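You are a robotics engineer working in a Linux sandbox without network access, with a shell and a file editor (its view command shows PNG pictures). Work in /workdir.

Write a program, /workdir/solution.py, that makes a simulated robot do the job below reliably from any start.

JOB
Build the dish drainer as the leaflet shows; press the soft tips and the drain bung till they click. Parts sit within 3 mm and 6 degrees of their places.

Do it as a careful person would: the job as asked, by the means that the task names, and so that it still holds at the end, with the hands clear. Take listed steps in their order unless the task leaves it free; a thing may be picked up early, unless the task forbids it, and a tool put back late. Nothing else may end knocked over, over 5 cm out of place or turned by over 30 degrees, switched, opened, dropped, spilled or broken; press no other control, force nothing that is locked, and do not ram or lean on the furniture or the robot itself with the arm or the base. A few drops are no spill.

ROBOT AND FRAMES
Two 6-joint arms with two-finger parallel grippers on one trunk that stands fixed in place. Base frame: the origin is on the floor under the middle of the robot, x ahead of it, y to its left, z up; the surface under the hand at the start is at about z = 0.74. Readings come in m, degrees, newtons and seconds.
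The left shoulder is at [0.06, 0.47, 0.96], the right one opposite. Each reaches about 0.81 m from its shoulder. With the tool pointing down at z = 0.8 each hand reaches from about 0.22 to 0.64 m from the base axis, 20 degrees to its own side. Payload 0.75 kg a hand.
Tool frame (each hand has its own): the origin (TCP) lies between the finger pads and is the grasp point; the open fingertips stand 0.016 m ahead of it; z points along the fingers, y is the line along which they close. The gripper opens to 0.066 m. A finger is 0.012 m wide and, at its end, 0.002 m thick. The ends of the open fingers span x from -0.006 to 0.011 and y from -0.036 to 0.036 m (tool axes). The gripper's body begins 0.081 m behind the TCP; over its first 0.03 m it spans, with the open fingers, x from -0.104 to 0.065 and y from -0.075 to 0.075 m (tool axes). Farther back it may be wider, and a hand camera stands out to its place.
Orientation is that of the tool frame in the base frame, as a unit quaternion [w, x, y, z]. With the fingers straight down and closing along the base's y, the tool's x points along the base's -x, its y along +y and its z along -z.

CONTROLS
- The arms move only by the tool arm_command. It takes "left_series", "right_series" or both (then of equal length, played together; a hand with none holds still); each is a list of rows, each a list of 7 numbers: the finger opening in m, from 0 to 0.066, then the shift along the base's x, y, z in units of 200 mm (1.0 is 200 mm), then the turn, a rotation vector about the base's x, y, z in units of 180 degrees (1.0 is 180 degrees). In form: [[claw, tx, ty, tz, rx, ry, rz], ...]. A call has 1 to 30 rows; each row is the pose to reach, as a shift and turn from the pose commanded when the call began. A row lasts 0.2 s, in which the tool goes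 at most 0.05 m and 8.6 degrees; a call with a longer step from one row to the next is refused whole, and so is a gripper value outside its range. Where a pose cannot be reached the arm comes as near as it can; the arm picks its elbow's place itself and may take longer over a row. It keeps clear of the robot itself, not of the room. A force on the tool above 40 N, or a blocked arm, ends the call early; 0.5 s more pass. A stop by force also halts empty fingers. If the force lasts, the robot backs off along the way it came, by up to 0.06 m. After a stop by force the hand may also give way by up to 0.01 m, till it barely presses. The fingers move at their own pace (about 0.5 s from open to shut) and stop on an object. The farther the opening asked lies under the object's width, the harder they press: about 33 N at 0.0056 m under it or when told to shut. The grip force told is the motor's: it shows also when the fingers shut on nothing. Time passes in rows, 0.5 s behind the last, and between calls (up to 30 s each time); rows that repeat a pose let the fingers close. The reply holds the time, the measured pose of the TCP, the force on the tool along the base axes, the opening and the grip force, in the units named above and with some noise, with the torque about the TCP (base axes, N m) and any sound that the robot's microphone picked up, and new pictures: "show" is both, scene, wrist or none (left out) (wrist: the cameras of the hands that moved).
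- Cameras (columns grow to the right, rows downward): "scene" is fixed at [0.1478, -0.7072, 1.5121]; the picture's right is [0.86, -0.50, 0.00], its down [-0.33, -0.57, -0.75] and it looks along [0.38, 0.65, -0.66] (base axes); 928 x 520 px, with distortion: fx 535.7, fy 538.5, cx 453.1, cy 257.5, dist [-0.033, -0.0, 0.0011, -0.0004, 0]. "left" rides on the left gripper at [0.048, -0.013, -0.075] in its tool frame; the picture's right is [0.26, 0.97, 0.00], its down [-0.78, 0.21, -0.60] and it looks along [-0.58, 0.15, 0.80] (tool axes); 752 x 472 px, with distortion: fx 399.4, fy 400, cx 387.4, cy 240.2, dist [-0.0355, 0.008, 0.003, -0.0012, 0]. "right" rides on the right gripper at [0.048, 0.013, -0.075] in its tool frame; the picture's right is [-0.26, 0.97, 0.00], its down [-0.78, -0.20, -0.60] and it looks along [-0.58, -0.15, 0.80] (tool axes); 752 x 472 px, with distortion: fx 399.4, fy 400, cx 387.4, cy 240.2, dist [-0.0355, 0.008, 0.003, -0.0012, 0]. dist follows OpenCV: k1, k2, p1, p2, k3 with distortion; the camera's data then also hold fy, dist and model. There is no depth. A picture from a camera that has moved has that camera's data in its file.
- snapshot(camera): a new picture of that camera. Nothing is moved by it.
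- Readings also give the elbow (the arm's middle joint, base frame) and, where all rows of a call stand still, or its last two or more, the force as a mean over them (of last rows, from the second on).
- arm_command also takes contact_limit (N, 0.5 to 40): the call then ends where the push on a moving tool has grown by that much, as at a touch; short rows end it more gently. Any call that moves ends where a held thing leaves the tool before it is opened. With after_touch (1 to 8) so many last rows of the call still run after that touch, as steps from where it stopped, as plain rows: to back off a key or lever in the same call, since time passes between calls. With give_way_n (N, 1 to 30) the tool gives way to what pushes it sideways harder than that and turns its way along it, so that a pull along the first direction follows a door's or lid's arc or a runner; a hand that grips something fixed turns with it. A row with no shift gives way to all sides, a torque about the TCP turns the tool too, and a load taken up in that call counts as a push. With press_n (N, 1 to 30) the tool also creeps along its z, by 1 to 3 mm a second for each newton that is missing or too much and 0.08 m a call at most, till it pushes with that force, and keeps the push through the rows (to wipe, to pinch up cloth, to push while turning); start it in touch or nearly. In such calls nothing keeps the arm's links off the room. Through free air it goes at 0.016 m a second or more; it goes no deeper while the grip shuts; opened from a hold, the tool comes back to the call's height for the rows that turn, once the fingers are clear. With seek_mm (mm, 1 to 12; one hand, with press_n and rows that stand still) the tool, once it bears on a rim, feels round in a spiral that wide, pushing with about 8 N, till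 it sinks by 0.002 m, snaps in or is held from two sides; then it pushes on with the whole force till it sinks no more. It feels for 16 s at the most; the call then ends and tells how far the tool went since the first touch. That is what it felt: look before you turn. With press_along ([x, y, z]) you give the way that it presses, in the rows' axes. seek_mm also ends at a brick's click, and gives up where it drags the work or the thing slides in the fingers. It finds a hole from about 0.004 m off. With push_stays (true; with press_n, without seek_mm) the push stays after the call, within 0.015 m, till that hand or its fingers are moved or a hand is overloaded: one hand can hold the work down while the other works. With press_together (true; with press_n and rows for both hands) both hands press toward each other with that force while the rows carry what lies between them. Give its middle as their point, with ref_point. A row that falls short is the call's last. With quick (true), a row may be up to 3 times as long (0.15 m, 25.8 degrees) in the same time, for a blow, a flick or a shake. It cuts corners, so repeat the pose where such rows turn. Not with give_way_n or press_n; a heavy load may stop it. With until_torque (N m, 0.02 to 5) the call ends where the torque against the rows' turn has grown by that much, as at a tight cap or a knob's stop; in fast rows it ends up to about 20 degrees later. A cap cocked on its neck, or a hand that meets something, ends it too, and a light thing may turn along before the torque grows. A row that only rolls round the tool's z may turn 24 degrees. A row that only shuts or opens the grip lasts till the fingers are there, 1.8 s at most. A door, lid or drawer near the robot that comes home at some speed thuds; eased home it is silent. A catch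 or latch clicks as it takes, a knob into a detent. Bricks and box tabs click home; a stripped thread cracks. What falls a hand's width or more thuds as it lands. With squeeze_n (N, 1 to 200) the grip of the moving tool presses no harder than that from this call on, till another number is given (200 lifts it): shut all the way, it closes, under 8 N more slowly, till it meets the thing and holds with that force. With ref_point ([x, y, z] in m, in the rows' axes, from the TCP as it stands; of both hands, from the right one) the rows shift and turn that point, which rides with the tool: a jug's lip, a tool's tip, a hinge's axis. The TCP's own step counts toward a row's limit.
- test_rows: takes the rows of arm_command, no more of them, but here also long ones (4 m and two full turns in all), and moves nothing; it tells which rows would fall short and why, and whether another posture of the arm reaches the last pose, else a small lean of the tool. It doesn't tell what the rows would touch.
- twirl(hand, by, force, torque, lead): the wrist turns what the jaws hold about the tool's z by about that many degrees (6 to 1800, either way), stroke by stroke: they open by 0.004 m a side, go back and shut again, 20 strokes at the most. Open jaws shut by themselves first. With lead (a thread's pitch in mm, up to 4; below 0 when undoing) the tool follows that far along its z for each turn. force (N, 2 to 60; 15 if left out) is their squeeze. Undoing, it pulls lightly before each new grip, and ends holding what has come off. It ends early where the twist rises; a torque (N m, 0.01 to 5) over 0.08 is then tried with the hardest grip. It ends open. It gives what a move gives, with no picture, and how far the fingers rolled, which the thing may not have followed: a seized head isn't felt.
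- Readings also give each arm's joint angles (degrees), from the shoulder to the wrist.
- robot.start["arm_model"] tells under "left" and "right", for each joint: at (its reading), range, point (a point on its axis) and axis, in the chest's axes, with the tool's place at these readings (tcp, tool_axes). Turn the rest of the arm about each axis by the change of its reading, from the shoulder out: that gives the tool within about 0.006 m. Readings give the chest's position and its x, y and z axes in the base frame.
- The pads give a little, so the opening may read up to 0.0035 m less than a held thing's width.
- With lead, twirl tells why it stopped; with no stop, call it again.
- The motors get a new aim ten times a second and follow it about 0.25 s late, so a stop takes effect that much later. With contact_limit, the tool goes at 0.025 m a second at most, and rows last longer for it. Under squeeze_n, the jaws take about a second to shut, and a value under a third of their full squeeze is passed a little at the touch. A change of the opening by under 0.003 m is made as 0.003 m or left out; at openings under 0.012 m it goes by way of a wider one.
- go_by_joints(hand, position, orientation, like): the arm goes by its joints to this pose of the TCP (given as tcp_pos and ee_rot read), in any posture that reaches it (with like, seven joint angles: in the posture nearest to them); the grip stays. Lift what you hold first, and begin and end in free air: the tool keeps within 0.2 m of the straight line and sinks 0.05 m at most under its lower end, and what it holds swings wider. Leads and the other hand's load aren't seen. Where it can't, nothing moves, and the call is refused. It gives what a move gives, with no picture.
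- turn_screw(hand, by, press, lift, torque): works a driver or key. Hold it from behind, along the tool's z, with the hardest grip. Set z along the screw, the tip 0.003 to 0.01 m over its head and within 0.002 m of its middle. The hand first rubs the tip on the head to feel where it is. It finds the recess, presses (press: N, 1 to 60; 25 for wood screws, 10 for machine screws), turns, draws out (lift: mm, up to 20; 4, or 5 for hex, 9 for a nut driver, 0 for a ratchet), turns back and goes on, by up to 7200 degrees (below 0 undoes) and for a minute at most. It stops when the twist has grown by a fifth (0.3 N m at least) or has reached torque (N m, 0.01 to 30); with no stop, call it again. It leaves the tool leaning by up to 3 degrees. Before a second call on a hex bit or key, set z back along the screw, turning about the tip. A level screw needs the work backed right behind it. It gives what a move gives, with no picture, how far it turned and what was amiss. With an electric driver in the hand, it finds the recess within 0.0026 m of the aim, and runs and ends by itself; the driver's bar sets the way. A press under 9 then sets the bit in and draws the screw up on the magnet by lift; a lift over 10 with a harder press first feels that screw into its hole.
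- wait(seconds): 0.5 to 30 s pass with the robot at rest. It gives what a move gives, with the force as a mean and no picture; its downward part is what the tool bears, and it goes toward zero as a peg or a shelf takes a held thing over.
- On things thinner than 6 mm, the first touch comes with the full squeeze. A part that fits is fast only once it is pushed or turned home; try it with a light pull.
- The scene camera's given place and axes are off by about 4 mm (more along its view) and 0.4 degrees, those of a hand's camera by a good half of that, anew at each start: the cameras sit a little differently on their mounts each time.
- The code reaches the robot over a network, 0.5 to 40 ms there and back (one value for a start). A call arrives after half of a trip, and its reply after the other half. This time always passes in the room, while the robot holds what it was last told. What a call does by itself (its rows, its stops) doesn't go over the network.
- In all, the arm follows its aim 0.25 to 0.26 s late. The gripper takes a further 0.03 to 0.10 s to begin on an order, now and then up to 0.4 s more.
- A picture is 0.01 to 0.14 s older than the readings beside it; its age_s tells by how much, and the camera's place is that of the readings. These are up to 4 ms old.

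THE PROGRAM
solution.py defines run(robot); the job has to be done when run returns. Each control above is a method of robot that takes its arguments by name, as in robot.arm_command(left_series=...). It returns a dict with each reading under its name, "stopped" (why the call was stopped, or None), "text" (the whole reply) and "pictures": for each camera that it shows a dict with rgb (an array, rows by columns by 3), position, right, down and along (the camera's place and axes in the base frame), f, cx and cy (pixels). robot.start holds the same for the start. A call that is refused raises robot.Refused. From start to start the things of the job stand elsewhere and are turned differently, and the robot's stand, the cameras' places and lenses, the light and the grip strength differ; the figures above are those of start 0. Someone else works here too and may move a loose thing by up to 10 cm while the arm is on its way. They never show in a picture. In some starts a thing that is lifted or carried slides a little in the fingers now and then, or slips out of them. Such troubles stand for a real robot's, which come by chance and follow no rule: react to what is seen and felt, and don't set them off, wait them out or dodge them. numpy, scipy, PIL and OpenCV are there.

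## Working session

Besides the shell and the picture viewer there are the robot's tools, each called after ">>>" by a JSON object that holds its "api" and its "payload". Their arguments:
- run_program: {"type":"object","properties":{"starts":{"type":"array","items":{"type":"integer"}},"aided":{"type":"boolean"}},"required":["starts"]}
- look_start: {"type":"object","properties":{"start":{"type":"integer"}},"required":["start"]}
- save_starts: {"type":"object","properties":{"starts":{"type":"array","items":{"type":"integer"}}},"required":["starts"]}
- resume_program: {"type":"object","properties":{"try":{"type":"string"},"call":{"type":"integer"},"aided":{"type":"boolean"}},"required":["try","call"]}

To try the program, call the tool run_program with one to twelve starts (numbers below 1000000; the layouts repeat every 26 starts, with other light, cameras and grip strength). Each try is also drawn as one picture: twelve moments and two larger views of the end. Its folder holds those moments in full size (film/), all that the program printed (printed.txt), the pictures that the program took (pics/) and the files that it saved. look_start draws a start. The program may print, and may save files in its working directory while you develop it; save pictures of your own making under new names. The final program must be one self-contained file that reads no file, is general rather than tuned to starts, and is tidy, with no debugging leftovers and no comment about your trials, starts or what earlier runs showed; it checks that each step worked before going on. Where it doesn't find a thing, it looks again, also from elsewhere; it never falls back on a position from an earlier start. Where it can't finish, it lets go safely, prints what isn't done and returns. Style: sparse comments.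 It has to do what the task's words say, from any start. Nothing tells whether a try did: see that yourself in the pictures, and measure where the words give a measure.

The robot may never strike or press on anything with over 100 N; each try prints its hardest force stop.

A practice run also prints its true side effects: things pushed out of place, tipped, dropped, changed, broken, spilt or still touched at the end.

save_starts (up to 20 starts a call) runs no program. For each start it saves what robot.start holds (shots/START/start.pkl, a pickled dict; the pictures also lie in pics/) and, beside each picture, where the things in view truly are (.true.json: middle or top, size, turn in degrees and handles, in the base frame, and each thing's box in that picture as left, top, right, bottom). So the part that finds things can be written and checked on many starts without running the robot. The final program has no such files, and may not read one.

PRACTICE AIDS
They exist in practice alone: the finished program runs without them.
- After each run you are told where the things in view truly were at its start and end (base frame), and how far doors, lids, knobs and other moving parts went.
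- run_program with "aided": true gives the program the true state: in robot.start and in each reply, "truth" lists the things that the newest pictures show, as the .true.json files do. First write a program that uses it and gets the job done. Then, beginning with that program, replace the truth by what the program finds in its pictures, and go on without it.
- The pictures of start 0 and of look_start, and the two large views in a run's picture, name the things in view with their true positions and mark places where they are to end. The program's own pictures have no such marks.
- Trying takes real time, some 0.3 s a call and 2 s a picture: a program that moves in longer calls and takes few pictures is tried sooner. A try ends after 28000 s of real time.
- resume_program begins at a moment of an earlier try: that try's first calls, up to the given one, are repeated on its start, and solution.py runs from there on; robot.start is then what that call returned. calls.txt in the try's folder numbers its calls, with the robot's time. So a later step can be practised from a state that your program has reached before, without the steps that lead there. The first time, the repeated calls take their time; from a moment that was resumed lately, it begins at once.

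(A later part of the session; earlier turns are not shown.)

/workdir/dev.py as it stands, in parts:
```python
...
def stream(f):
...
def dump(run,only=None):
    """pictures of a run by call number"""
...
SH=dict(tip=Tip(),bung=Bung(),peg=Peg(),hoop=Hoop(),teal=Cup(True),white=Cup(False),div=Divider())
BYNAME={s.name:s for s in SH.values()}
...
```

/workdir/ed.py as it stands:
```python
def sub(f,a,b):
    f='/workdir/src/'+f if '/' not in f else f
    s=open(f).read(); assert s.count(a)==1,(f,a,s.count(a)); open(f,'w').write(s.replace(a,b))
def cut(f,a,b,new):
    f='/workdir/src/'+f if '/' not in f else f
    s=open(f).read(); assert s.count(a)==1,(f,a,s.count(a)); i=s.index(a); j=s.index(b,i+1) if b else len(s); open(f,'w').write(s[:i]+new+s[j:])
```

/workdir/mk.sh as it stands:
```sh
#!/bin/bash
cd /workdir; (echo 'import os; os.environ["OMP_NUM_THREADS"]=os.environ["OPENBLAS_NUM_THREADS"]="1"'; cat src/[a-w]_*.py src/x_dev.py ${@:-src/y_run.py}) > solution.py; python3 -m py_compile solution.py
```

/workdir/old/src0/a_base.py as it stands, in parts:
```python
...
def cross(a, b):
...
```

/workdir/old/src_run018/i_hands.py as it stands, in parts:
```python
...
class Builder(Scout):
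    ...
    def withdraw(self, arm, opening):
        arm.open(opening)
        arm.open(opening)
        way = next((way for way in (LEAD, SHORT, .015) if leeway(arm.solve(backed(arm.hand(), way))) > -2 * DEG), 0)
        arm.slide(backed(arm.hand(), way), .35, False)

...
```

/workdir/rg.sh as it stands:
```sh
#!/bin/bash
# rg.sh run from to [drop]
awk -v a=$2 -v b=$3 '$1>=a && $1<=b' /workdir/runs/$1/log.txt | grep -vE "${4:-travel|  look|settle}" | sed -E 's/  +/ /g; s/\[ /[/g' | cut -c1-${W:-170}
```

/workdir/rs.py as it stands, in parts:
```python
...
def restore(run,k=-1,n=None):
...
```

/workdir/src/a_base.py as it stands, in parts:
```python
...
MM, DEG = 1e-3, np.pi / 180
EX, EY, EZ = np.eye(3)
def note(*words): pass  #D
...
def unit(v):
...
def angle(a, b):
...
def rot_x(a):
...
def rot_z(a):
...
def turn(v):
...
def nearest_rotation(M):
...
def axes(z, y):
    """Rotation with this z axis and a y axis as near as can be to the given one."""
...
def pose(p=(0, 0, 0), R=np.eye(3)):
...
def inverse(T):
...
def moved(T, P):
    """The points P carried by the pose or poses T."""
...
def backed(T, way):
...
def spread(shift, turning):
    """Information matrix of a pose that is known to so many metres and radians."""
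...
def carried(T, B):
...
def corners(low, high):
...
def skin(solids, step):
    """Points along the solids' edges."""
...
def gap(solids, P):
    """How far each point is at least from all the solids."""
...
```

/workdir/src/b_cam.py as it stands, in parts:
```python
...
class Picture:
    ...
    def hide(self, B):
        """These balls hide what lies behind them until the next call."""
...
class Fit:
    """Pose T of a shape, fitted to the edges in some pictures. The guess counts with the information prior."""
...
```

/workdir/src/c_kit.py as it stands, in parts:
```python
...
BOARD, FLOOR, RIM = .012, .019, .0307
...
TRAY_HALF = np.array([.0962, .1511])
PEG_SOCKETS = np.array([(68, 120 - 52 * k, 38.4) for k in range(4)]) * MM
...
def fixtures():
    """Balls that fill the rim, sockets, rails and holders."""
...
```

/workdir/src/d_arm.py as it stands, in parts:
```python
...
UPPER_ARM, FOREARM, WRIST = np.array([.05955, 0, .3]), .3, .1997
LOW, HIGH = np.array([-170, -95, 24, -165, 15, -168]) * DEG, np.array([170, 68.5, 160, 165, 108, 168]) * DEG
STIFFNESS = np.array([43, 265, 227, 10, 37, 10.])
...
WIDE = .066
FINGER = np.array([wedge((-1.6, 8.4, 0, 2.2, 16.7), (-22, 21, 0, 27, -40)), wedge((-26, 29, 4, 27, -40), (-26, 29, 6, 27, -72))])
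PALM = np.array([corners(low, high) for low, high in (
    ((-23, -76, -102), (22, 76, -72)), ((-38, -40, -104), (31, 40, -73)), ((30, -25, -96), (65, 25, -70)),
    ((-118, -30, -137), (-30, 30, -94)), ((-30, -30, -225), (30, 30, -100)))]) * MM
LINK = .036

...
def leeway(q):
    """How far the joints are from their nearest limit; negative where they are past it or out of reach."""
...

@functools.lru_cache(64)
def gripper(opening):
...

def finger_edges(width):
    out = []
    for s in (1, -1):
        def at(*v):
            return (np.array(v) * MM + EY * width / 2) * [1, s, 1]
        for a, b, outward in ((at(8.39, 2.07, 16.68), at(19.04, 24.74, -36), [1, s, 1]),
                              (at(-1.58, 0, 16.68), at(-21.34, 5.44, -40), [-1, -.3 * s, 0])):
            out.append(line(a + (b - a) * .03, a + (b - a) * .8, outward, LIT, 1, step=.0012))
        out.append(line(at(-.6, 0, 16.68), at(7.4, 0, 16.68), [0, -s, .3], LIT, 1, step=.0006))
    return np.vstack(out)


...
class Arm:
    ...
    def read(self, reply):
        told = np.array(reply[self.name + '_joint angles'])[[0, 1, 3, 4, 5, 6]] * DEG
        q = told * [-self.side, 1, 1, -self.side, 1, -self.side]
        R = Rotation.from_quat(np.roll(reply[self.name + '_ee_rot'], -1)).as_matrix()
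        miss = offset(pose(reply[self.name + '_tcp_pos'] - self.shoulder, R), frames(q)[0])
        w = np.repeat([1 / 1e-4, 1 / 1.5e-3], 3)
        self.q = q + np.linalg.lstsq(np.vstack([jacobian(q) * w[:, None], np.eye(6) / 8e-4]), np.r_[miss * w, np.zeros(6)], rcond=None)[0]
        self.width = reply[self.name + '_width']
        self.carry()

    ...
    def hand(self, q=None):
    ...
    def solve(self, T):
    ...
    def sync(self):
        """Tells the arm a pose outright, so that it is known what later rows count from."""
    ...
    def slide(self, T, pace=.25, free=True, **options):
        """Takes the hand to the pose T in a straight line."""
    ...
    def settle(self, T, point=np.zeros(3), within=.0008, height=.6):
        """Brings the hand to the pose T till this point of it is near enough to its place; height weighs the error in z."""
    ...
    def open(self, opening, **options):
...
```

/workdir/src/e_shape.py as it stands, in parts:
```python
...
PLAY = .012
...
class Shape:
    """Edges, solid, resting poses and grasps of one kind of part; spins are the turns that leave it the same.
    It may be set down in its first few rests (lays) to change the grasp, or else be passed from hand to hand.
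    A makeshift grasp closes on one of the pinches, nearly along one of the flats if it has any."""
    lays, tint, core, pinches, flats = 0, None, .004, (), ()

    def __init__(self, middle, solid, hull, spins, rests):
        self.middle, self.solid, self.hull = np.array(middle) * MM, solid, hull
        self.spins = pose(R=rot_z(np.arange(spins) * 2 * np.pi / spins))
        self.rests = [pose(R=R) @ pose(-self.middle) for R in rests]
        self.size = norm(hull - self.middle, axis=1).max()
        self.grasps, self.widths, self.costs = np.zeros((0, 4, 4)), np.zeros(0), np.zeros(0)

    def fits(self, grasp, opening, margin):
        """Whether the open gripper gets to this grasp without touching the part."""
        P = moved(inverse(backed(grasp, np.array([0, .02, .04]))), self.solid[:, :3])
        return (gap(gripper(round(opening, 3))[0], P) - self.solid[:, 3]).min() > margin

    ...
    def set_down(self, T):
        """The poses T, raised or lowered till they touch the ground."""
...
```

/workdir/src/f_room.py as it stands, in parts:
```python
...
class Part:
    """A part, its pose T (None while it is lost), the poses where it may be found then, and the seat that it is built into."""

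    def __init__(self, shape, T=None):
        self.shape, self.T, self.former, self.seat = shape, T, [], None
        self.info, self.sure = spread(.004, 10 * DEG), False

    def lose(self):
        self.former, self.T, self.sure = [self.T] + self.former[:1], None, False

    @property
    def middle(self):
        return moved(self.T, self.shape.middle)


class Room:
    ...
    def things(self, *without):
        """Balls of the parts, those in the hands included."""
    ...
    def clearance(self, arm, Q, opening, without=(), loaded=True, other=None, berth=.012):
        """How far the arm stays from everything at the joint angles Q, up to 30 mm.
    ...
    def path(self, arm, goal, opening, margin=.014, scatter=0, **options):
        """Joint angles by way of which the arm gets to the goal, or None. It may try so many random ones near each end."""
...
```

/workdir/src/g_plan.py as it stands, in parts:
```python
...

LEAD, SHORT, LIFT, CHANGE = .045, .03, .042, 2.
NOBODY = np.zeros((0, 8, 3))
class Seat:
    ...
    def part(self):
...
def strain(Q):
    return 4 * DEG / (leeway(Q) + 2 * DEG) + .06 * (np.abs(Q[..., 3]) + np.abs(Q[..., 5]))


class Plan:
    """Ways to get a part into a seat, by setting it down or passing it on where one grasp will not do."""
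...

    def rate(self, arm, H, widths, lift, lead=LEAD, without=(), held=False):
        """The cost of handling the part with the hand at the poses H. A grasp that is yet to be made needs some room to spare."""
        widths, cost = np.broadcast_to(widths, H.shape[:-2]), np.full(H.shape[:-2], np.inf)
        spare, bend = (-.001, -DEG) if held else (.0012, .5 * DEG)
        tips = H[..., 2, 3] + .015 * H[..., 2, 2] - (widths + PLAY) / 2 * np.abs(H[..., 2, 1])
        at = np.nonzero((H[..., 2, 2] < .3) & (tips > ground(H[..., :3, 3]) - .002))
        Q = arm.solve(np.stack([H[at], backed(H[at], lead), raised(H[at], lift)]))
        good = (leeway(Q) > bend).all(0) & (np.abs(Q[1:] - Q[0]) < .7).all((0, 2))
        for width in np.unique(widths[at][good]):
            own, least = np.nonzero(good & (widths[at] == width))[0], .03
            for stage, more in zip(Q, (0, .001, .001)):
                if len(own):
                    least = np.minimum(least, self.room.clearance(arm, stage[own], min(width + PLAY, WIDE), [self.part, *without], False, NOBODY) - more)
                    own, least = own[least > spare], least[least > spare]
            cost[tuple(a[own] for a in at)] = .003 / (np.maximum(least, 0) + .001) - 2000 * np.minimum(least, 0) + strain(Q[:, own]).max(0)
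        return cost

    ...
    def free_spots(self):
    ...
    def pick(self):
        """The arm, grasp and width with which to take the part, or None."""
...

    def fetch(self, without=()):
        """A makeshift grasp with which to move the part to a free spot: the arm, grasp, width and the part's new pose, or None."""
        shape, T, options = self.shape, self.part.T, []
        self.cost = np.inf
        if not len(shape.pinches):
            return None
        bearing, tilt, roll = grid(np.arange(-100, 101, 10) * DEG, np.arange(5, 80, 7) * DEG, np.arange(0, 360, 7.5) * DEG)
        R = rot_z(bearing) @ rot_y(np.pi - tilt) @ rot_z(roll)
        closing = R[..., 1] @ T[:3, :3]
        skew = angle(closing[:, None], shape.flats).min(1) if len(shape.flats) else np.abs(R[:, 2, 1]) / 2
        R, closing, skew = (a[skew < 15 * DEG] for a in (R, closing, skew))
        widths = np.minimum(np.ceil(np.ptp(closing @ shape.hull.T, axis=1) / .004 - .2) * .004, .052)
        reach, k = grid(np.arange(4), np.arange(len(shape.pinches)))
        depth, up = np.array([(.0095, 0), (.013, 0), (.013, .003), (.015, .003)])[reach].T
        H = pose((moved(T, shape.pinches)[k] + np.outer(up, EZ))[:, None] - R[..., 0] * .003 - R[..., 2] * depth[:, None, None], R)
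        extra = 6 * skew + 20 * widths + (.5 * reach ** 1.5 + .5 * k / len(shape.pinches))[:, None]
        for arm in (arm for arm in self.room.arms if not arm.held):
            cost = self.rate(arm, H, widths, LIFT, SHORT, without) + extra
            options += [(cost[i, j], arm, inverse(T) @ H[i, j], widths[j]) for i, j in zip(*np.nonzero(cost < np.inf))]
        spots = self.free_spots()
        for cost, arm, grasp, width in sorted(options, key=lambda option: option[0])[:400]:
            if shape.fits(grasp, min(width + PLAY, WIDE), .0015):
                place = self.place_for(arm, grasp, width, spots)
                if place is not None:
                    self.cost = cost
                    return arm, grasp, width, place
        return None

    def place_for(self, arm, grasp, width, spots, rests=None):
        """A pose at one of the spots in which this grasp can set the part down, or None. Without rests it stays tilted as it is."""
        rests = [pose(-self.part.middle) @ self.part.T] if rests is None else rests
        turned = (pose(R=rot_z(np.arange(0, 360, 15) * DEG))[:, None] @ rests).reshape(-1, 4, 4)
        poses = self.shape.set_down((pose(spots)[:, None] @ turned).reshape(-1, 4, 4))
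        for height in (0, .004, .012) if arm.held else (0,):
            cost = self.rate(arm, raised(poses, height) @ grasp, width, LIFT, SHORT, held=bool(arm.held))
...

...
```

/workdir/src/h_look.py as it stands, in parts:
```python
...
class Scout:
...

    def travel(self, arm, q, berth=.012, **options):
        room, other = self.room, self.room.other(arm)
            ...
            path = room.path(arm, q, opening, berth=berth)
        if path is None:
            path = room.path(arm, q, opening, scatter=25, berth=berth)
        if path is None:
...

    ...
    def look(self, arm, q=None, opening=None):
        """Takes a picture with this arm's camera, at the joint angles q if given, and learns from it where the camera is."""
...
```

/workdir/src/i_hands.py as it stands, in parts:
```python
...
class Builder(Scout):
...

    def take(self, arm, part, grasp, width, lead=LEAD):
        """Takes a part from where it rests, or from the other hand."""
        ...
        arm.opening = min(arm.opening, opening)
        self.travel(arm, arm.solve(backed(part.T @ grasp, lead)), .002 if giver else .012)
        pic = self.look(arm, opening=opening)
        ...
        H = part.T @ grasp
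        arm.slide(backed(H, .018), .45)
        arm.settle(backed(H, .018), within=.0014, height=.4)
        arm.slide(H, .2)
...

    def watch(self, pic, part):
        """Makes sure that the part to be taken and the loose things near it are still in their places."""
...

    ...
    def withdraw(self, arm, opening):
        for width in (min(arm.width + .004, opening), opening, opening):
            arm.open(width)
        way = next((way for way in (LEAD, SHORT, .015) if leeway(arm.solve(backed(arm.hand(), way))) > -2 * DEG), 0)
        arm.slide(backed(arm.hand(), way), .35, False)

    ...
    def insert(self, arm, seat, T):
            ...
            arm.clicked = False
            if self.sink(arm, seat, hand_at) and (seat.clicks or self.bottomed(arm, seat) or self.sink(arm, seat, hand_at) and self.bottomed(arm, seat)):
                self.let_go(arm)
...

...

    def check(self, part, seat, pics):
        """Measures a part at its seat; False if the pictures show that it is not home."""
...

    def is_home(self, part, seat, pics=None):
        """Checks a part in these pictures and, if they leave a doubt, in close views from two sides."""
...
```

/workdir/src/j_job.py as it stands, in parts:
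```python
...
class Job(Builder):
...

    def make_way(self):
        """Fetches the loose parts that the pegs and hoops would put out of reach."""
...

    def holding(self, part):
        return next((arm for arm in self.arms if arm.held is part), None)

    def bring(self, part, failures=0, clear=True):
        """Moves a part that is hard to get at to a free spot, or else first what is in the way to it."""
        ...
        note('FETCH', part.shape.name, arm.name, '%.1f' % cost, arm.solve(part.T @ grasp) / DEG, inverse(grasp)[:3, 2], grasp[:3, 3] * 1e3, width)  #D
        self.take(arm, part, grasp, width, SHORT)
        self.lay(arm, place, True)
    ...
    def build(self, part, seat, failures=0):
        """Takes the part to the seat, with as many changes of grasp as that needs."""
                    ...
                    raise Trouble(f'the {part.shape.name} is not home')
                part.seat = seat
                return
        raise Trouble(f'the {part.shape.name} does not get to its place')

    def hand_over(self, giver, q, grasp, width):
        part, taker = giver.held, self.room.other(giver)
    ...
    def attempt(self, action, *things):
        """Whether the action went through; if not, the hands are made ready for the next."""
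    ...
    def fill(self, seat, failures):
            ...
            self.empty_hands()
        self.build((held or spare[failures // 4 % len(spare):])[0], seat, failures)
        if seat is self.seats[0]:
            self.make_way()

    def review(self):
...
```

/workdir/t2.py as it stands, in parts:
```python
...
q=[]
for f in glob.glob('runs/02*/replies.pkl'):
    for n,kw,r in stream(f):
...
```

View /workdir/v/a.png

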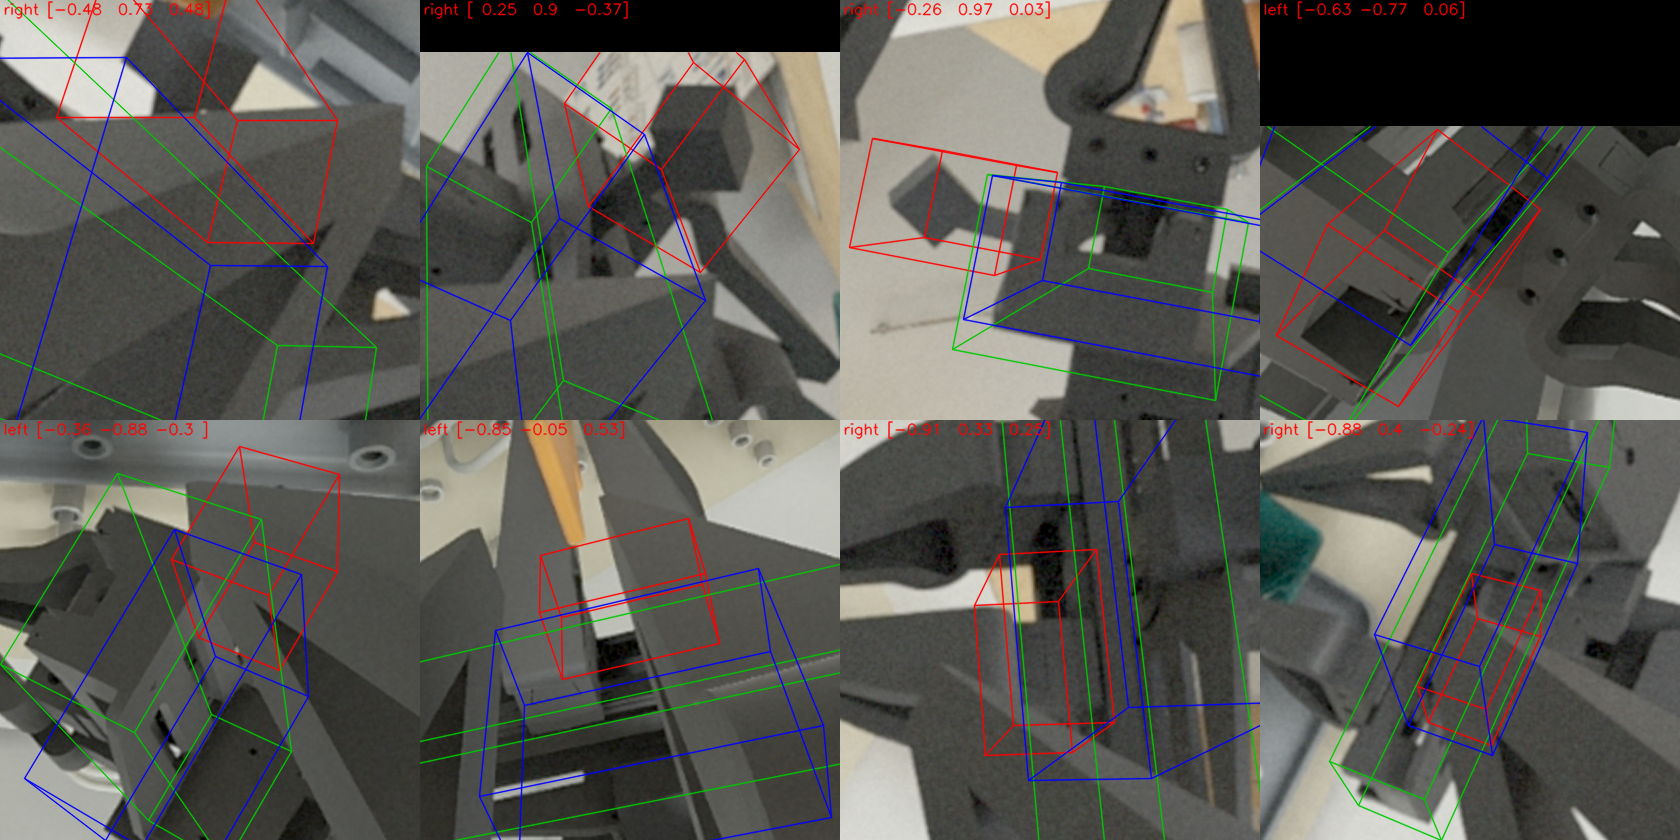

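```bash
cd /workdir && cp -r src old/src_run021 && grep -n "gripper(\|PALM\|\.fits(\|nominal" src/*.py | cut -c1-170; sed -n 83,100p src/b_cam.py
```

```text
src/d_arm.py:12:PALM = np.array([corners(low, high) for low, high in (
src/d_arm.py:77:def gripper(opening):
src/d_arm.py:81:    return np.concatenate([fingers, PALM]), np.vstack([skin(fingers[::2], .014), skin(fingers[1::2], .03), skin(PALM, .04)])
src/d_arm.py:108:        self.nominal = pose([.0477, -.0126 * s, -.0748], nearest_rotation(
src/d_arm.py:110:        self.mount, self.zero, self.base = self.nominal, np.zeros(6), None
src/d_arm.py:162:        return np.concatenate([moved(self.hand(q), gripper(opening)[0]), links])
src/d_arm.py:197:            self.mount = nudged(self.nominal, self.errors[12:])
src/d_arm.py:201:        kept, pic.T = pic.T, self.nominal
src/e_shape.py:31:        return (gap(gripper(round(opening, 3))[0], P) - self.solid[:, 3]).min() > margin
src/e_shape.py:37:            if self.fits(T, min(width * MM + PLAY, WIDE), .003):
src/f_room.py:42:        solids, points = gripper(round(opening, 3))
src/g_plan.py:135:            if shape.fits(grasp, min(width + PLAY, WIDE), .0015):
src/g_plan.py:180:        (giving, given), (taking, taken) = gripper(width + PLAY), gripper(shape.widths[0] + PLAY)
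src/i_hands.py:31:        seen, nominal = inverse(arm.hand()) @ part.T, inverse(grasp)
src/i_hands.py:33:        slip = offset(seen @ inverse(nominal) @ pinch, pinch) * [1, 0, 1, 0, 1, 0]
src/i_hands.py:34:        arm.held, arm.grip_width, arm.grip = part, width, nudged(pinch, slip) @ inverse(pinch) @ nominal
    def cover(self, solids):
        """These solids hide what lies behind them for good."""
        rays = self.ray(np.stack(np.meshgrid(np.arange(0, self.w + 4, 4), np.arange(0, self.h + 4, 4)), -1) + 1.)
        seen = [C for C in solids if (self.local(C)[:, 2] > .02).any()]
        depth = struck(np.array(seen), self.eye, (rays / (rays @ self.T[:3, 2:3])).reshape(-1, 3), .0012).reshape(rays.shape[:2])
        self.front = self.covered = depth.repeat(2, 0).repeat(2, 1)[:self.h // 2 + 1, :self.w // 2 + 1]

    def hide(self, B):
        """These balls hide what lies behind them until the next call."""
        X = self.local(B[:, :3])
        uv = self.lens(X)
        size = B[:, 3] * self.f[0] * norm(X, axis=1) / np.maximum(X[:, 2], .02) ** 2 + 1.5
        near = (X[:, 2] > .02) & (np.abs(uv - self.c) < self.c + 30 + size[:, None]).all(1)
        front = np.full_like(self.covered, 9)
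        for (u, v), r, depth in sorted(zip(uv[near].tolist(), size[near].tolist(), X[near, 2].tolist()), key=lambda b: -b[2]):
            cv2.circle(front, (round(u * 4), round(v * 4)), round(r * 4), depth + .002, -1, shift=3)
        self.front = np.minimum(front, self.covered)
```

```bash
cd /workdir && python3 - <<'E'
from ed import *
sub('d_arm.py','''LOW, HIGH = np.array([-170, -95, 24, -165, 15, -168]) * DEG''','''LOW, HIGH = np.array([-170, -95, 24, -165, 8, -168]) * DEG''')
sub('d_arm.py','''    ((-23, -76, -102), (22, 76, -72)), ((-38, -40, -104), (31, 40, -73)), ((30, -25, -96), (65, 25, -70)),
    ((-118, -30, -137), (-30, 30, -94)), ((-30, -30, -225), (30, 30, -100)))]) * MM
''','''    ((-23, -76, -102), (22, 76, -72)), ((-38, -40, -104), (31, 40, -73)), ((-118, -30, -137), (-30, 30, -94)),
    ((-30, -30, -225), (30, 30, -100)))]) * MM
''')
cut('d_arm.py','@functools.lru_cache(64)','def finger_edges','''def camera_mount(side):
    R = np.array([[.256 * side, -.7757, -.5769], [.9667, .2053 * side, .1529 * side], [0, -.5968, .8024]])
    return pose([.0477, -.0126 * side, -.0748], nearest_rotation(R))


@functools.lru_cache(256)
def gripper(opening, side=0):
    """The gripper's solids and points on their edges, in the hand's frame. Without a side there is room for either camera."""
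    finger = FINGER + EY * opening / 2
    fingers = np.concatenate([finger, finger * [1, -1, 1]])
    camera = [corners((30, -25, -96), (65, 25, -70)) * MM]
    if side:
        camera = [moved(camera_mount(side), corners((-9, -9, -18), (9, 9, 1)) * MM), corners((30, -20 * side, -96), (48, 0, -78)) * MM]
    body = np.concatenate([PALM, camera])
    return np.concatenate([fingers, body]), np.vstack([skin(fingers[::2], .014), skin(fingers[1::2], .03), skin(body, .04)])


''')
sub('d_arm.py','''        self.nominal = pose([.0477, -.0126 * s, -.0748], nearest_rotation(
            np.array([[.256 * s, -.7757, -.5769], [.9667, .2053 * s, .1529 * s], [0, -.5968, .8024]])))
        self.mount, self.zero, self.base = self.nominal, np.zeros(6), None
''','''        self.mount = self.nominal = camera_mount(s)
        self.zero, self.base = np.zeros(6), None
''')
sub('f_room.py','gripper(round(opening, 3))','gripper(round(opening, 3), arm.side)')
sub('e_shape.py','''    def fits(self, grasp, opening, margin):
        """Whether the open gripper gets to this grasp without touching the part."""
        P = moved(inverse(backed(grasp, np.array([0, .02, .04]))), self.solid[:, :3])
''','''    def fits(self, grasps, opening, margin):
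        """Whether the open gripper is clear of the part in all these poses."""
        P = moved(inverse(grasps), self.solid[:, :3])
''')
sub('e_shape.py','if self.fits(T, min(','if self.fits(backed(T, np.array([0, .02, .04])), min(')
sub('e_shape.py','''    A makeshift grasp closes on one of the pinches, nearly along one of the flats if it has any."""
    lays, tint, core, pinches, flats = 0, None, .004, (), ()
''','''    A makeshift grasp closes on one of the pinches, nearly along one of the flats if it has any, and else comes from above."""
    lays, tint, core, pinches, flats = 0, None, .004, (), ()

    @property
    def approach(self):
        return backed if len(self.flats) else raised
''')
sub('g_plan.py','''    return 4 * DEG / (leeway(Q) + 2 * DEG) + .06''','''    return 4 * DEG / (leeway(Q) + 2 * DEG) + (13 * DEG / Q[..., 4]) ** 3 + .06''')
sub('g_plan.py','LEAD, SHORT, LIFT, CHANGE = .045, .03, .042, 2.','LEAD, SHORT, LIFT, CHANGE, STRETCH = .045, .03, .042, 2., -1.1 * DEG')
sub('g_plan.py','''    def rate(self, arm, H, widths, lift, lead=LEAD, without=(), held=False):''','''    def rate(self, arm, H, widths, lift, lead=LEAD, without=(), held=False, approach=backed, bend=.5 * DEG):''')
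sub('g_plan.py','(-.001, -DEG) if held else (.0012, .5 * DEG)','(-.001, -DEG) if held else (.0012, bend)')
sub('g_plan.py','backed(H[at], lead), raised','approach(H[at], lead), raised')
cut('g_plan.py','    def fetch(self, without=()):','    def place_for','''    def pinching(self, arm, count=150000):
        """Hand poses, drawn at random, in which this arm can pinch the part; their widths and what speaks against each."""
        shape, T, dice = self.shape, self.part.T, self.room.dice
        away = self.part.middle - arm.base[:3, 3]
        bearing, tilt = np.arctan2(away[1], away[0]) + dice.normal(0, 35 * DEG, count), dice.uniform(5, 80, count) * DEG
        pointing = np.c_[np.sin(tilt) * np.cos(bearing), np.sin(tilt) * np.sin(bearing), -np.cos(tilt)]
        level = unit(np.cross(EZ, pointing)) * dice.choice([1, -1], (count, 1))
        best = dice.choice(shape.flats, count) @ T[:3, :3].T if len(shape.flats) else level
        slant = 1 if len(shape.flats) else 2
        R = axes(pointing, best) @ rot_z(dice.normal(0, 7 * DEG * slant, count))
        skew, reach, k = angle(R[..., 1], best) / slant, dice.integers(4, size=count), dice.integers(len(shape.pinches), size=count)
        depth, up = np.array([(.0095, 0), (.013, 0), (.013, .003), (.015, .003)])[reach].T
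        H = pose(moved(T, shape.pinches)[k] + np.outer(up, EZ) - R[..., 0] * .003 - R[..., 2] * depth[:, None], R)
        kept = np.nonzero(skew < 18 * DEG)[0]
        kept = kept[leeway(arm.solve(H[kept])) > STRETCH][:8000]
        widths = np.minimum(np.ceil(np.ptp(R[kept, :, 1] @ T[:3, :3] @ shape.hull.T, axis=1) / .004 - .2) * .004, .052)
        return H[kept], widths, 20 * widths + (6 * skew + .5 * reach ** 1.5 + .5 * k / len(shape.pinches))[kept]

    def fetch(self, without=()):
        """A makeshift grasp with which to move the part to a free spot: the arm, grasp, width and the part's new pose, or None."""
        shape, T, options = self.shape, self.part.T, []
        self.cost = np.inf
        for arm in (arm for arm in self.room.arms if not arm.held and len(shape.pinches)):
            H, widths, cost = self.pinching(arm)
            cost += self.rate(arm, H, widths, LIFT, SHORT, without, approach=shape.approach, bend=STRETCH)
            options += [(cost[i], arm, H[i], widths[i]) for i in np.nonzero(cost < np.inf)[0]]
        spots, ways = self.free_spots(), np.array([0, .01, .02, .04])
        for cost, arm, H, width in sorted(options, key=lambda option: option[0])[:400]:
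            if shape.fits(inverse(T) @ np.concatenate([backed(H, ways), shape.approach(H, ways)]), min(width + PLAY, WIDE), .0015):
                place = self.place_for(arm, inverse(T) @ H, width, spots)
                if place is not None:
                    self.cost = cost
                    return arm, inverse(T) @ H, width, place
        return None

''')
sub('i_hands.py','def take(self, arm, part, grasp, width, lead=LEAD):','def take(self, arm, part, grasp, width, lead=LEAD, approach=backed):')
sub('i_hands.py','arm.solve(backed(part.T @ grasp, lead))','arm.solve(approach(part.T @ grasp, lead))')
sub('i_hands.py','''        arm.slide(backed(H, .018), .45)
        arm.settle(backed(H, .018), within''','''        arm.slide(approach(H, .018), .45)
        arm.settle(approach(H, .018), within''')
sub('j_job.py','self.take(arm, part, grasp, width, SHORT)','self.take(arm, part, grasp, width, SHORT, part.shape.approach)')
E
cat > t3.py <<'E'
from rs import *
def show(R,p,wo=()):
    t=time.process_time(); pl=Plan(R,p); f=pl.fetch(wo)
    if f: H=p.T@f[1]; print(f[0].name,'%.1f'%pl.cost,f[0].solve(H)/DEG,'tilt %.0f'%(np.arccos(-H[2,2])/DEG),'closing',H[:3,1],f[2],'%.1fs'%(time.process_time()-t))
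    else: print(None,'%.1fs'%(time.process_time()-t))
if __name__=='__main__':
  R=restore('021_start125',n=33)
  for _ in range(3): show(R,R.parts[16])
  show(R,R.parts[14])
  for k in (2,6,16,17):
    R=restore('021_start122',k); show(R,R.parts[11]); show(R,R.parts[11])
  R=restore('021_start122',0); show(R,R.parts[16]); show(R,R.parts[17]); show(R,R.parts[12])
E
python3 t3.py
```

```text
left 4.7 [-34.41  68.7   43.88   9.91  15.78 -13.7 ] tilt 51 closing [ 0.49  0.87 -0.02] 0.028 0.9s
left 4.7 [-33.35  68.49  44.51  -3.3   14.7    1.03] tilt 51 closing [ 0.54  0.84 -0.03] 0.028 0.8s
left 4.6 [-34.7   68.64  44.22  13.87  15.41 -16.82] tilt 51 closing [0.49 0.87 0.  ] 0.028 0.9s
right 4.3 [33.84 68.1  44.93  5.93 17.12 -5.35] tilt 51 closing [-0.56  0.83  0.03] 0.02 0.7s
right 4.5 [ 33.7   65.14  42.44 -51.93  28.59  72.08] tilt 58 closing [-0.06  0.99  0.15] 0.052 0.2s
right 4.3 [ 34.04  66.11  42.36 -59.41  28.06  73.58] tilt 60 closing [-0.1   0.99  0.07] 0.052 0.3s
right 4.2 [ 33.87  66.92  38.98 -49.78  30.66  65.23] tilt 58 closing [-0.08  0.99  0.08] 0.052 0.3s
right 4.1 [ 34.06  66.06  42.47 -59.44  28.04  73.59] tilt 60 closing [-0.1   0.99  0.07] 0.052 0.3s
right 4.3 [ 34.86  66.    48.6  -92.48  27.36 102.02] tilt 69 closing [-0.13  0.99 -0.  ] 0.052 0.3s
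right 4.1 [ 34.06  66.11  42.43 -59.48  28.03  73.67] tilt 60 closing [-0.1   0.99  0.07] 0.052 0.3s
right 5.4 [  32.     66.3    36.27  -26.42   33.81 -128.69] tilt 50 closing [ 0.04 -0.97 -0.23] 0.052 0.3s
right 5.3 [ 32.4   65.35  39.46 -35.51  30.02  60.2 ] tilt 53 closing [-0.04  0.97  0.23] 0.052 0.3s
left 4.0 [-16.46  66.7   34.18   8.34  66.1  -44.89] tilt 14 closing [-0.41  0.91 -0.07] 0.028 1.0s
right 2.1 [ 20.09  61.23  52.33 -38.66  20.87  45.36] tilt 52 closing [-0.09  1.    0.  ] 0.052 0.7s
right 1.7 [ 27.62  43.2   82.33 -13.39  41.43  39.86] tilt 18 closing [0.07 1.   0.01] 0.02 0.8s
```

```bash
cd /workdir && cat > t4.py <<'E'
from rs import *
mode=sys.argv[1]; rng=np.random.default_rng(1)
R=restore('021_start125',n=33); base=R.parts[:11]; R.leaflet=R.leaflet+[.0,0,0]
if 'late' in mode:
    for p,s in zip(R.parts[:4],PEG_SOCKETS): p.T=pose(s*[1,1,0]+EZ*FLOOR)
sh=SH['teal'] if 'cup' in mode else SH['bung']
xs=np.arange(130,260,18) if 'cup' in mode else np.arange(112,230,13)
print('    ',*['%3d '%x for x in xs])
for y in (np.arange(-420,0,35) if 'cup' in mode else np.arange(-240,420,30)):
    row=[]
    for x in xs:
        T=sh.set_down(pose([x*MM,y*MM,0],rot_z(rng.uniform(0,6.28)))@sh.rests[0]); p=Part(sh,T); R.parts=base+[p]
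        r=min(norm(p.middle[:2]-a.base[:2,3]) for a in R.arms)
        B=np.vstack([R.fixed,R.things(p)]); S=carried(T,sh.solid)
        if r>.775 or (norm(B[:,None,:3]-S[:,:3],axis=2)-B[:,3:]-S[:,3]).min()<0 or gap(R.leaflet[None],S[:,:3]).min()<.005: row.append('  . '); continue
        pl=Plan(R,p); f=pl.fetch(); tag=' '
        if not f and y>100: f=pl.fetch([R.parts[10]]); tag='d'
        row.append('%3.0f'%pl.cost+tag if f else 'X%3.0f'%(r*1e3))
    print('%4d'%y,*row,flush=True)
E
(python3 t4.py bung > v/m1.txt &) ; python3 t4.py cup > v/m2.txt; sleep 60; cat v/m1.txt v/m2.txt
```

```text
     112  125  138  151  164  177  190  203  216  229 
-240   2    2    2    2    2    3    3    3    .    . 
-210   2    2    2    2    3    3    3    3    7    . 
-180   2    2    2    3    3    3    3    4  X750   . 
-150   .    3    2    3    3    3    4    5    .    . 
-120   .    3    3    3    3    4    6  X763   .    . 
 -90 X700   4    4    4    5    8  X766   .    .    . 
 -60 X717   5    5    6  X760 X771   .    .    .    . 
 -30 X734   9  X755 X766   .    .    .    .    .    . 
   0 X741 X752 X762 X772   .    .    .    .    .    . 
  30 X723   7    5   10  X765   .    .    .    .    . 
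  60   .    4    4    4    8  X759 X770   .    .    . 
  90 X688   3    3    3    4    7    9  X766   .    . 
 120   .    3    3    3    3    3    5   12    .    . 
 150   3    3    2    3    3    3    4    4    .    . 
 180   .    3    2    3    3    3    3    4    7  X750
 210   .    .    .    3    3    3    3    4    5d   5d
 240   3    3    2    3    3    4    9    3d   4d   4d
 270   .    .    .    .    .    2d   2d   2d   3d   4d
     130  148  166  184  202  220  238  256 
-420   1    2    2    2    2    2    2    3 
-385   2    2    2    2    2    2    2    2 
-350   2    2    2    2    2    2    2    2 
-315   2    2    1    2    2    2    2    3 
-280   2    2    2    2    2    .    .    . 
-245   2    2    2    2    .    .    .    . 
-210   2    2    2    2    .    .    .    . 
-175   2    2    2    2    .    .    .    . 
-140   .    2    3    2    .    .    .    . 
-105   .    2    2    3    .    .    .    . 
 -70   .    3    3  X771   .    .    .    . 
 -35   .    2    .    .    .    .    .    . 
```

```bash
cd /workdir && tail -6 v/m1.txt; ./rg.sh 021_start128 62 90 xxx | cut -c1-130; cat > t.py <<'E'
from rs import *
R=restore('021_start128',n=77); a,b=R.arms
print(a.q/DEG,a.opening,b.q/DEG,b.opening, a.hand()[:3,3],b.hand()[:3,3])
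for arm in R.arms:
    print(R.clearance(arm,arm.q[None],arm.opening),R.clearance(arm,arm.q[None],arm.opening,other=NOBODY),R.clearance(arm,arm.q[None],arm.opening,berth=0), R.path(arm,arm.park,arm.opening), R.path(arm,arm.park,arm.opening,scatter=25))
E
python3 t.py
```

```text
 210   .    .    .    3    3    3    3    4    5d   5d
 240   3    3    2    3    3    4    9    3d   4d   4d
 270   .    .    .    .    .    2d   2d   2d   3d   4d
 300   .    .    .    .    .    3d   6    4    3d   3d
 330   2    2    2    2    2    2    2    3    5    4 
 360   2    2    2    2    2    2    2    2    3    3 
62 158| look right doubt 1.0 share 0.90 support 356 [-0.03 -0.31 -0.01 0.01 -0.04 -0.02]
62 158| measure bung 3 share 0.72 support 47 [0.37 0.53 0.47 -1.21 2.43 -1.09] [0.47 0.4 0.17]
62 158| travel right 2 1.0 [55.61 27.94 68.5 -27.19 74.13 -128.85]
63 162| look right doubt 1.4 share 0.94 support 360 [-0.28 0.26 0.38 -0.01 -0.08 -0.01]
63 162| measure bung 4 share 0.67 support 49 [0.73 0.64 0.52 -1.46 3.42 -1.35] [0.43 0.38 0.16]
64 164| settle [0.05 -0.48 2. ]
65 165| sink step 3.0 force 1.0 height 7.3 [0.03 0.24] 0.0167
66 166| sink step 3.0 force 1.0 height 4.2 [0.21 0.04] 0.0167
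67 168| sink step 3.4 force 1.0 height 1.7 [0.89 -1.28] 0.0167
68 169| sink step 3.5 force 1.4 height 1.0 [1.29 -1.41] 0.0167
69 170| sink step 3.3 force 2.7 height 0.8 [1.23 -1.22] 0.0167
70 171| !! snap
70 171| sink step 3.2 force 4.6 height -0.1 [1.16 -0.58] 0.0167
76 178| look right doubt 1.2 share 0.93 support 371 [-0.28 0.03 0.07 -0.01 -0.01 -0.05]
77 178| look left doubt 1.2 share 0.77 support 37 [0.39 -0.03 -0.25 0.03 -0.1 0.09]
77 178| check the drain bung share 0.76 support 39 [-0.11 0.38 1.75 0.22 -1.82 -0. ] [0.33 0.29 0.92]
77 178| ===== peg 2
77 178| PICK peg right 1.5 [47.57 39.07 100.99 -93.67 52.69 136.13] [-0.91 0. -0.42] [-4.9 1.31 91.68]
77 178| TROUBLE the left arm finds no free way
79 182| ===== peg 2
79 182| PICK peg right 1.5 [47.57 39.07 100.99 -93.67 52.69 136.13] [-0.91 0. -0.42] [-4.9 1.31 91.68]
79 182| TROUBLE the left arm finds no free way
81 185| ===== peg 2
81 185| PICK peg right 1.5 [47.57 39.07 100.99 -93.67 52.69 136.13] [-0.91 0. -0.42] [-4.9 1.31 91.68]
81 185| travel left 3 0.5 [5. -25. 115. 0. 80. 0.]
84 201| travel right 1 1.0 [52.64 34.31 105.78 -89.78 56. 136.06]
87 210| look right doubt 1.4 share 0.97 support 31 [-0.19 0.09 -0.16 -0.04 -0. -0.04]
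87 210| confirm peg share 0.96 support 77 [0.36 -0.34 0.43 0.31 0.78 -0. ]
88 211| settle [0.37 0.02 -0.13]
89 213| settle [0.23 0.74 -0.74]
[-62.68  54.78  59.68  39.38  40.49 120.28] 0.030000000000000002 [  55.64   28.35   67.82  -27.17   74.3  -128.98] 0.066 [-0.11 -0.09  0.08] [-0.09 -0.09  0.25]
[0.] [0.] [0.] None None
[0.] [0.03] [0.02] [array([-0.09, -0.44,  2.01,  0.  ,  1.4 ,  0.  ])] [array([-0.09, -0.44,  2.01,  0.  ,  1.4 ,  0.  ])]
```

```bash
cd /workdir && python3 - <<'E'
from ed import *
cut('h_look.py','    def travel(self, arm, q','        if path is None:\n            path = room.path(arm, q, opening, scatter','''    def travel(self, arm, q, berth=.012, asking=2, **options):
        """Goes to the joint angles q. The other arm is asked to make way, and may ask this one in its turn."""
        room, other = self.room, self.room.other(arm)
        if not arm.synced:
            arm.sync()
        opening = arm.width if arm.held else arm.opening
        ask = asking > bool(other.held) * (asking - 1) * 2 and norm(other.q - other.park) > .2
        blocked = ask and room.clearance(arm, q[None], opening)[0] < min(.014, room.clearance(arm, q[None], opening, other=NOBODY)[0])
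        path, pace = None if blocked else room.path(arm, q, opening, berth=berth), 1.
        if path is None and ask:
            self.travel(other, other.park, asking=asking - 1)
            path = room.path(arm, q, opening, berth=berth)
''')
sub('h_look.py',"ask = asking > bool(other.held) * (asking - 1) * 2 and","ask = (asking == 1 if other.held else asking > 0) and")
cut('j_job.py','    def make_way(self):','    def holding','''    def make_way(self, part):
        """Fetches a part from behind the tray if what is built before its turn would make it hard to get at."""
        seat = next(seat for seat in self.seats if part in seat.parts and not seat.part)
        now, built = self.room.parts, [Part(s.parts[0].shape, s.T) for s in self.seats[:self.seats.index(seat)]]
        self.room.parts = built + self.loose + [self.divider]
        plan = Plan(self.room, part, seat)
        later = 0 if plan.pick() and plan.cost < 9 else plan.cost if plan.fetch() else np.inf
        self.room.parts = now
        plan.fetch()
        note('AHEAD', part.shape.name, later, plan.cost)  #D
        if later < 3.5:
            part.handy = part.T
        elif plan.cost <= later + .5:
            self.bring(part)

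''')
sub('j_job.py','''        self.build((held or spare[failures // 4 % len(spare):])[0], seat, failures)
        if seat is self.seats[0]:
            self.make_way()
''','''        for part in self.loose if seat is not self.seats[0] and not failures else []:
            behind = part.T is not None and part.middle[0] > TRAY_HALF[0] and abs(part.middle[1]) < .3
            if behind and not part.seat and part not in spare and part.handy is not part.T and not any(arm.held for arm in self.arms):
                self.attempt(self.make_way, part)
        self.build((held or spare[failures // 4 % len(spare):])[0], seat, failures)
''')
sub('f_room.py','''    """A part, its pose T (None while it is lost), the poses where it may be found then, and the seat that it is built into."""

    def __init__(self, shape, T=None):
        self.shape, self.T, self.former, self.seat = shape, T, [], None
''','''    """A part, its pose T (None while it is lost), the poses where it may be found then, and the seat that it is built into.
    handy is a pose in which it was found to stay within reach."""

    def __init__(self, shape, T=None):
        self.shape, self.T, self.former, self.seat, self.handy = shape, T, [], None, None
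''')
E
sed -n '/def travel/,/def keep/p' src/h_look.py; grep -h "check hoop" runs/021_*/log.txt | awk '$2+0>1150' | sed -E 's/.*support [0-9]+ \[ *//; s/\].*//' | awk '{printf "%.1f ", $4}'
```

```text
    def travel(self, arm, q, berth=.012, asking=2, **options):
        """Goes to the joint angles q. The other arm is asked to make way, and may ask this one in its turn."""
        room, other = self.room, self.room.other(arm)
        if not arm.synced:
            arm.sync()
        opening = arm.width if arm.held else arm.opening
        ask = (asking == 1 if other.held else asking > 0) and norm(other.q - other.park) > .2
        blocked = ask and room.clearance(arm, q[None], opening)[0] < min(.014, room.clearance(arm, q[None], opening, other=NOBODY)[0])
        path, pace = None if blocked else room.path(arm, q, opening, berth=berth), 1.
        if path is None and ask:
            self.travel(other, other.park, asking=asking - 1)
            path = room.path(arm, q, opening, berth=berth)
        if path is None:
            path = room.path(arm, q, opening, scatter=25, berth=berth)
        if path is None:
            path, pace = room.path(arm, q, opening, .005, 25, berth=0), .5
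        if path is None:
            raise Trouble(f'the {arm.name} arm finds no free way')
        note('  travel', arm.name, len(path), pace, q / DEG)  #D
        return arm.follow(path, pace, **options)

    def keep(self, pic):
-0.1 0.1 -0.1 0.7 2.1 0.1 0.1 0.0 0.1 2.6 2.1 -0.1 0.1 -0.0 0.1 2.6 2.1 -0.0 -0.0 -0.0 -0.1 -0.1 0.1 0.5 3.7 0.0 0.1 3.2 0.1 -0.3 -0.2 -0.2 3.3 -0.1 -0.1 -0.6 -0.2 -0.2 3.3 -0.2 -0.3 -0.2 -0.1 0.1 3.5 -0.0 0.0 -0.1 -0.1 -0.0 0.1 3.7 2.9 -0.3 1.9 0.0 -0.2 2.2 0.1 0.2 -0.2 -0.1 -0.2 0.0 0.0 -0.1 0.0 0.2 4.0 0.1 -0.0 -0.3 
```

```bash
cd /workdir && cat > t.py <<'E'
from dev import *
import re
sh=SH['hoop']; up=[]
for run in sorted(glob.glob('runs/021_*')):
    RP=list(stream(run+'/replies.pkl')); L=open(run+'/log.txt').read().split('\n'); cases=[]
    for i,l in enumerate(L):
        if '=====' in l: cur=l
        if 'bottomed' in l and 'hoop' in cur:
            n=int(l.split()[0]); y0=.125-.032*(int(cur.split()[-1])-1)
            chk=[m for m in L[i:] if 'check hoop' in m]; chk=chk[1] if chk[1].split()[4]==chk[0].split()[4] else chk[0]; v=np.array(re.findall(r'\[([^\]]*)\]',chk[chk.index('support'):])[0].split(),float)
            cases.append((n,y0,v[3]))
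    V=dump(run[5:],[m for n,_,_ in cases for m in(n-1,n)])
    for n,y0,lean in cases:
        P=[V[n-1],V[n]]; idx=list(V[n].held.values())[0]; arm=list(V[n].held)[0]
        B=np.vstack([fixtures()]+[carried(T,BYNAME[nm].solid) for k,(nm,T) in enumerate(V[n].parts) if T is not None and k!=idx])
        for p in P: p.hide(B)
        fits=[Fit(P,sh.edges,pose((-.022,y0,FLOOR-.0005),rot_x(a*DEG)),spread([.001,.0007,.005],np.array([3,2,1])*DEG)) for a in(-2,0,2)]; f=max(fits,key=lambda f:f.support)
        Pz=np.array([RP[m][2][arm+'_tcp_pos'] for m in range(n,n+6)]); d=(Pz[1:]-Pz[0])*1e3; H=V[n].hands[arm]
        s='%s n%d final %.1f before %.1f±%.1f z %.1f share %.2f tilt %.2f'%(run[-3:],n,lean,-f.T[1,2]/DEG,np.sqrt(f.cov[3,3])/DEG,(f.T[2,3]-FLOOR)*1e3,f.share,H[1,2])
        if abs(lean)>1.5: print(s,d[0,1:],d[1,1:],d[3,1:],(d[4]+H[:3,2]*45))
        else: up.append((-f.T[1,2]/DEG,(f.T[2,3]-FLOOR)*1e3,H[1,2],*d[3,1:],*(d[4]+H[:3,2]*45)))
up=np.array(up); print(up.mean(0),up.std(0)); print(up[:,0])
E
python3 t.py
```

```text
122 n573 final 2.5 before 1.0±0.3 z -0.2 share 0.94 tilt -0.20 [0.1 0.2] [-0.3  1.1] [-0.4  1.5] [2.39 0.08 4.3 ]
122 n606 final 2.1 before 0.3±0.4 z -0.1 share 0.90 tilt -0.21 [-0.1  0.2] [-0.3  0.2] [-0.4  0.4] [2.54 1.09 2.33]
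124 n485 final 3.1 before 1.9±0.3 z 1.6 share 0.93 tilt -0.44 [-0.8  1.5] [-0.1  1.3] [-0.3  0. ] [ 0.06 -0.7   0.61]
124 n579 final 3.9 before -1.8±0.3 z -0.7 share 0.73 tilt -0.28 [-0.9  3.8] [-0.9  3.9] [-0.9  4.1] [0.48 0.39 2.53]
125 n449 final 2.6 before 0.5±0.3 z 1.1 share 0.86 tilt -0.26 [0.1 0.2] [ 0.2 -0.3] [0.5 0.3] [-1.23  1.12  2.33]
126 n530 final 3.5 before 1.2±0.3 z -1.5 share 0.73 tilt -0.22 [-0.2  2.8] [-1.8  3.3] [-1.3  3. ] [ 2.44 -2.09  5.5 ]
126 n561 final 2.8 before 0.3±0.3 z 0.3 share 1.00 tilt -0.23 [0.1 0.3] [-0.2  0.5] [0.2 2.2] [ 0.5  -0.63  4.53]
127 n474 final 2.1 before 0.3±0.3 z 0.6 share 0.94 tilt -0.21 [-0.8  3. ] [-1.5  3. ] [-1.1  4.3] [ 2.67 -0.59  7.52]
127 n570 final 2.4 before 0.5±0.3 z -0.6 share 0.97 tilt -0.26 [0.  0.2] [-0.1  0.5] [-0.6  1.4] [ 0.68 -0.82  2.4 ]
128 n449 final 1.6 before 1.0±0.3 z -0.7 share 0.88 tilt -0.50 [-0.2  0.2] [-0.1 -0.4] [-0.1 -0.1] [ 0.44 -0.72 -0.02]
129 n456 final 2.7 before -0.2±0.3 z 3.2 share 0.88 tilt -0.24 [-0.4  3.1] [-0.7  3.4] [-1.   4.2] [ 1.48 -0.99  5.12]
[ 0.44  0.06 -0.28 -0.02  0.65  0.52 -0.2   1.91] [0.56 0.74 0.17 0.39 1.29 0.62 0.76 2.29]
[ 0.1   1.13  0.36  0.2   1.06  1.15 -0.07 -0.38  0.08  0.9   0.71  0.48 -0.02  0.64  1.98 -0.37 -0.27  0.01 -0.2   0.34  1.02  1.01 -0.07  1.25  0.02  0.13  0.81  0.49  1.08 -0.42  0.45
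  0.44  0.57  0.07  1.21  0.47 -0.19]
```

```bash
cd /workdir && python3 - <<'E'
from ed import *
sub('i_hands.py','''        for width in (min(arm.width + .004, opening), opening, opening):
            arm.open(width)
''','''        arm.open(opening)
        arm.open(opening)
''')
sub('i_hands.py','''        arm.slide(approach(H, .018), .45)
        arm.settle(approach(H, .018), within=.0014, height=.4)
        arm.slide(H, .2)
        arm.settle(H, within=.0011, height=.8)
''','''        self.close_in(arm, H, approach)
''')
sub('i_hands.py','''    def watch(self, pic, part):''','''    def close_in(self, arm, H, approach=backed):
        arm.slide(approach(H, .018), .45)
        arm.settle(approach(H, .018), within=.0014, height=.4)
        arm.slide(H, .2)
        arm.settle(H, within=.0011, height=.8)

    def watch(self, pic, part):''')
sub('i_hands.py','''    def check(self, part, seat, pics):''','''    def straighten(self, arm, hoop, opening=.028):
        """A hoop that leans in its sockets is brought upright by nearly shutting the fingers round it."""
        shape, seat = hoop.shape, hoop.seat
        poses = seat.T @ (shape.spins[:, None] @ shape.grasps[shape.costs < 1]).reshape(-1, 4, 4)
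        cost = Plan(self.room, hoop).rate(arm, poses, opening - PLAY, LIFT) + norm(poses - arm.hand(), axis=(1, 2))
        for _ in range(3):
            if angle(hoop.T[:3, 2], EZ) < 1.5 * DEG or cost.min() == np.inf:
                return
            note('STRAIGHTEN', angle(hoop.T[:3, 2], EZ) / DEG)  #D
            H, arm.opening = poses[cost.argmin()], opening
            self.travel(arm, arm.solve(backed(H, LEAD)))
            self.close_in(arm, H)
            arm.open(2 * shape.WIRE + .002)
            arm.open(2 * shape.WIRE + .002)
            self.withdraw(arm, opening)
            self.is_home(hoop, seat, [self.look(self.room.other(arm)), self.look(arm)])

    def check(self, part, seat, pics):''')
sub('j_job.py','''                part.seat = seat
                return
''','''                part.seat = seat
                if isinstance(part.shape, Hoop):
                    self.straighten(arm, part)
                return
''')
E
grep -n "STRAIGHT\|'sink\|FETCH" sm.py | head; cat sm.py | head -30; ./mk.sh
```

```text
11:        elif w=='sink' and prev!='sink' and prev!='!!': out[-1]+='s'
13:        elif w=='FETCH': out[-1]+='f'
22:        if w=='sink' : last=num(t)[2]; 
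23:        if prev=='sink' and w not in('sink','!!'): C['last '+kind].append([last])
import sys,re,glob,collections,numpy as np
np.set_printoptions(precision=1,suppress=True,linewidth=200)
num=lambda s:[float(x) for x in re.findall(r'-?\d+\.?\d*',s)]
C=collections.defaultdict(list)
for d in sorted(glob.glob('runs/%s*'%sys.argv[1]),key=lambda d:int(d.split('start')[1].split('_')[0])):
    out=[];prev=''
    for l in open(d+'/log.txt'):
        h,_,t=l.partition('|'); t=t.strip(); w=t.split(' ')[0]
        if w=='=====': kind=next(k for k in('bung','tip','peg','hoop','white','teal','div') if k in t); out.append(kind[0].upper() if kind!='teal' else 'C')
        elif not out: continue
        elif w=='sink' and prev!='sink' and prev!='!!': out[-1]+='s'
        elif w=='lay': out[-1]+='_'
        elif w=='FETCH': out[-1]+='f'
        elif w=='NEXT' and 'pass' in t: out[-1]+='>'
        elif w=='TROUBLE': out[-1]+='!'
        elif w=='found': out[-1]+='?'
        elif w=='!!' and 'snap' not in t: out[-1]+='#'
        elif w=='END': out.append(h.split()[1]+'s '+t[4:].split('cpu')[0])
        if w=='check' and 'share' in t:
            k=next(k for k in('bung','tip','peg','hoop','white','teal','div') if k in t); C['check '+k].append(num(t.split('share')[1])[:8])
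        if w=='bottomed': C['bottomed '+kind].append(num(t))
        if w=='sink' : last=num(t)[2]; 
        if prev=='sink' and w not in('sink','!!'): C['last '+kind].append([last])
        if w=='grasp': C['grasp '+t.split()[1]].append(num(t)[:4])
        prev=w
    print(d[9:].ljust(9),re.sub(r'!{6,}','!*',' '.join(out)))
if len(sys.argv)>2:
    for k in sorted(C):
        a=np.array(C[k]); print(k,len(a),'med',np.median(a,0),'min',a.min(0),'max',a.max(0))
```

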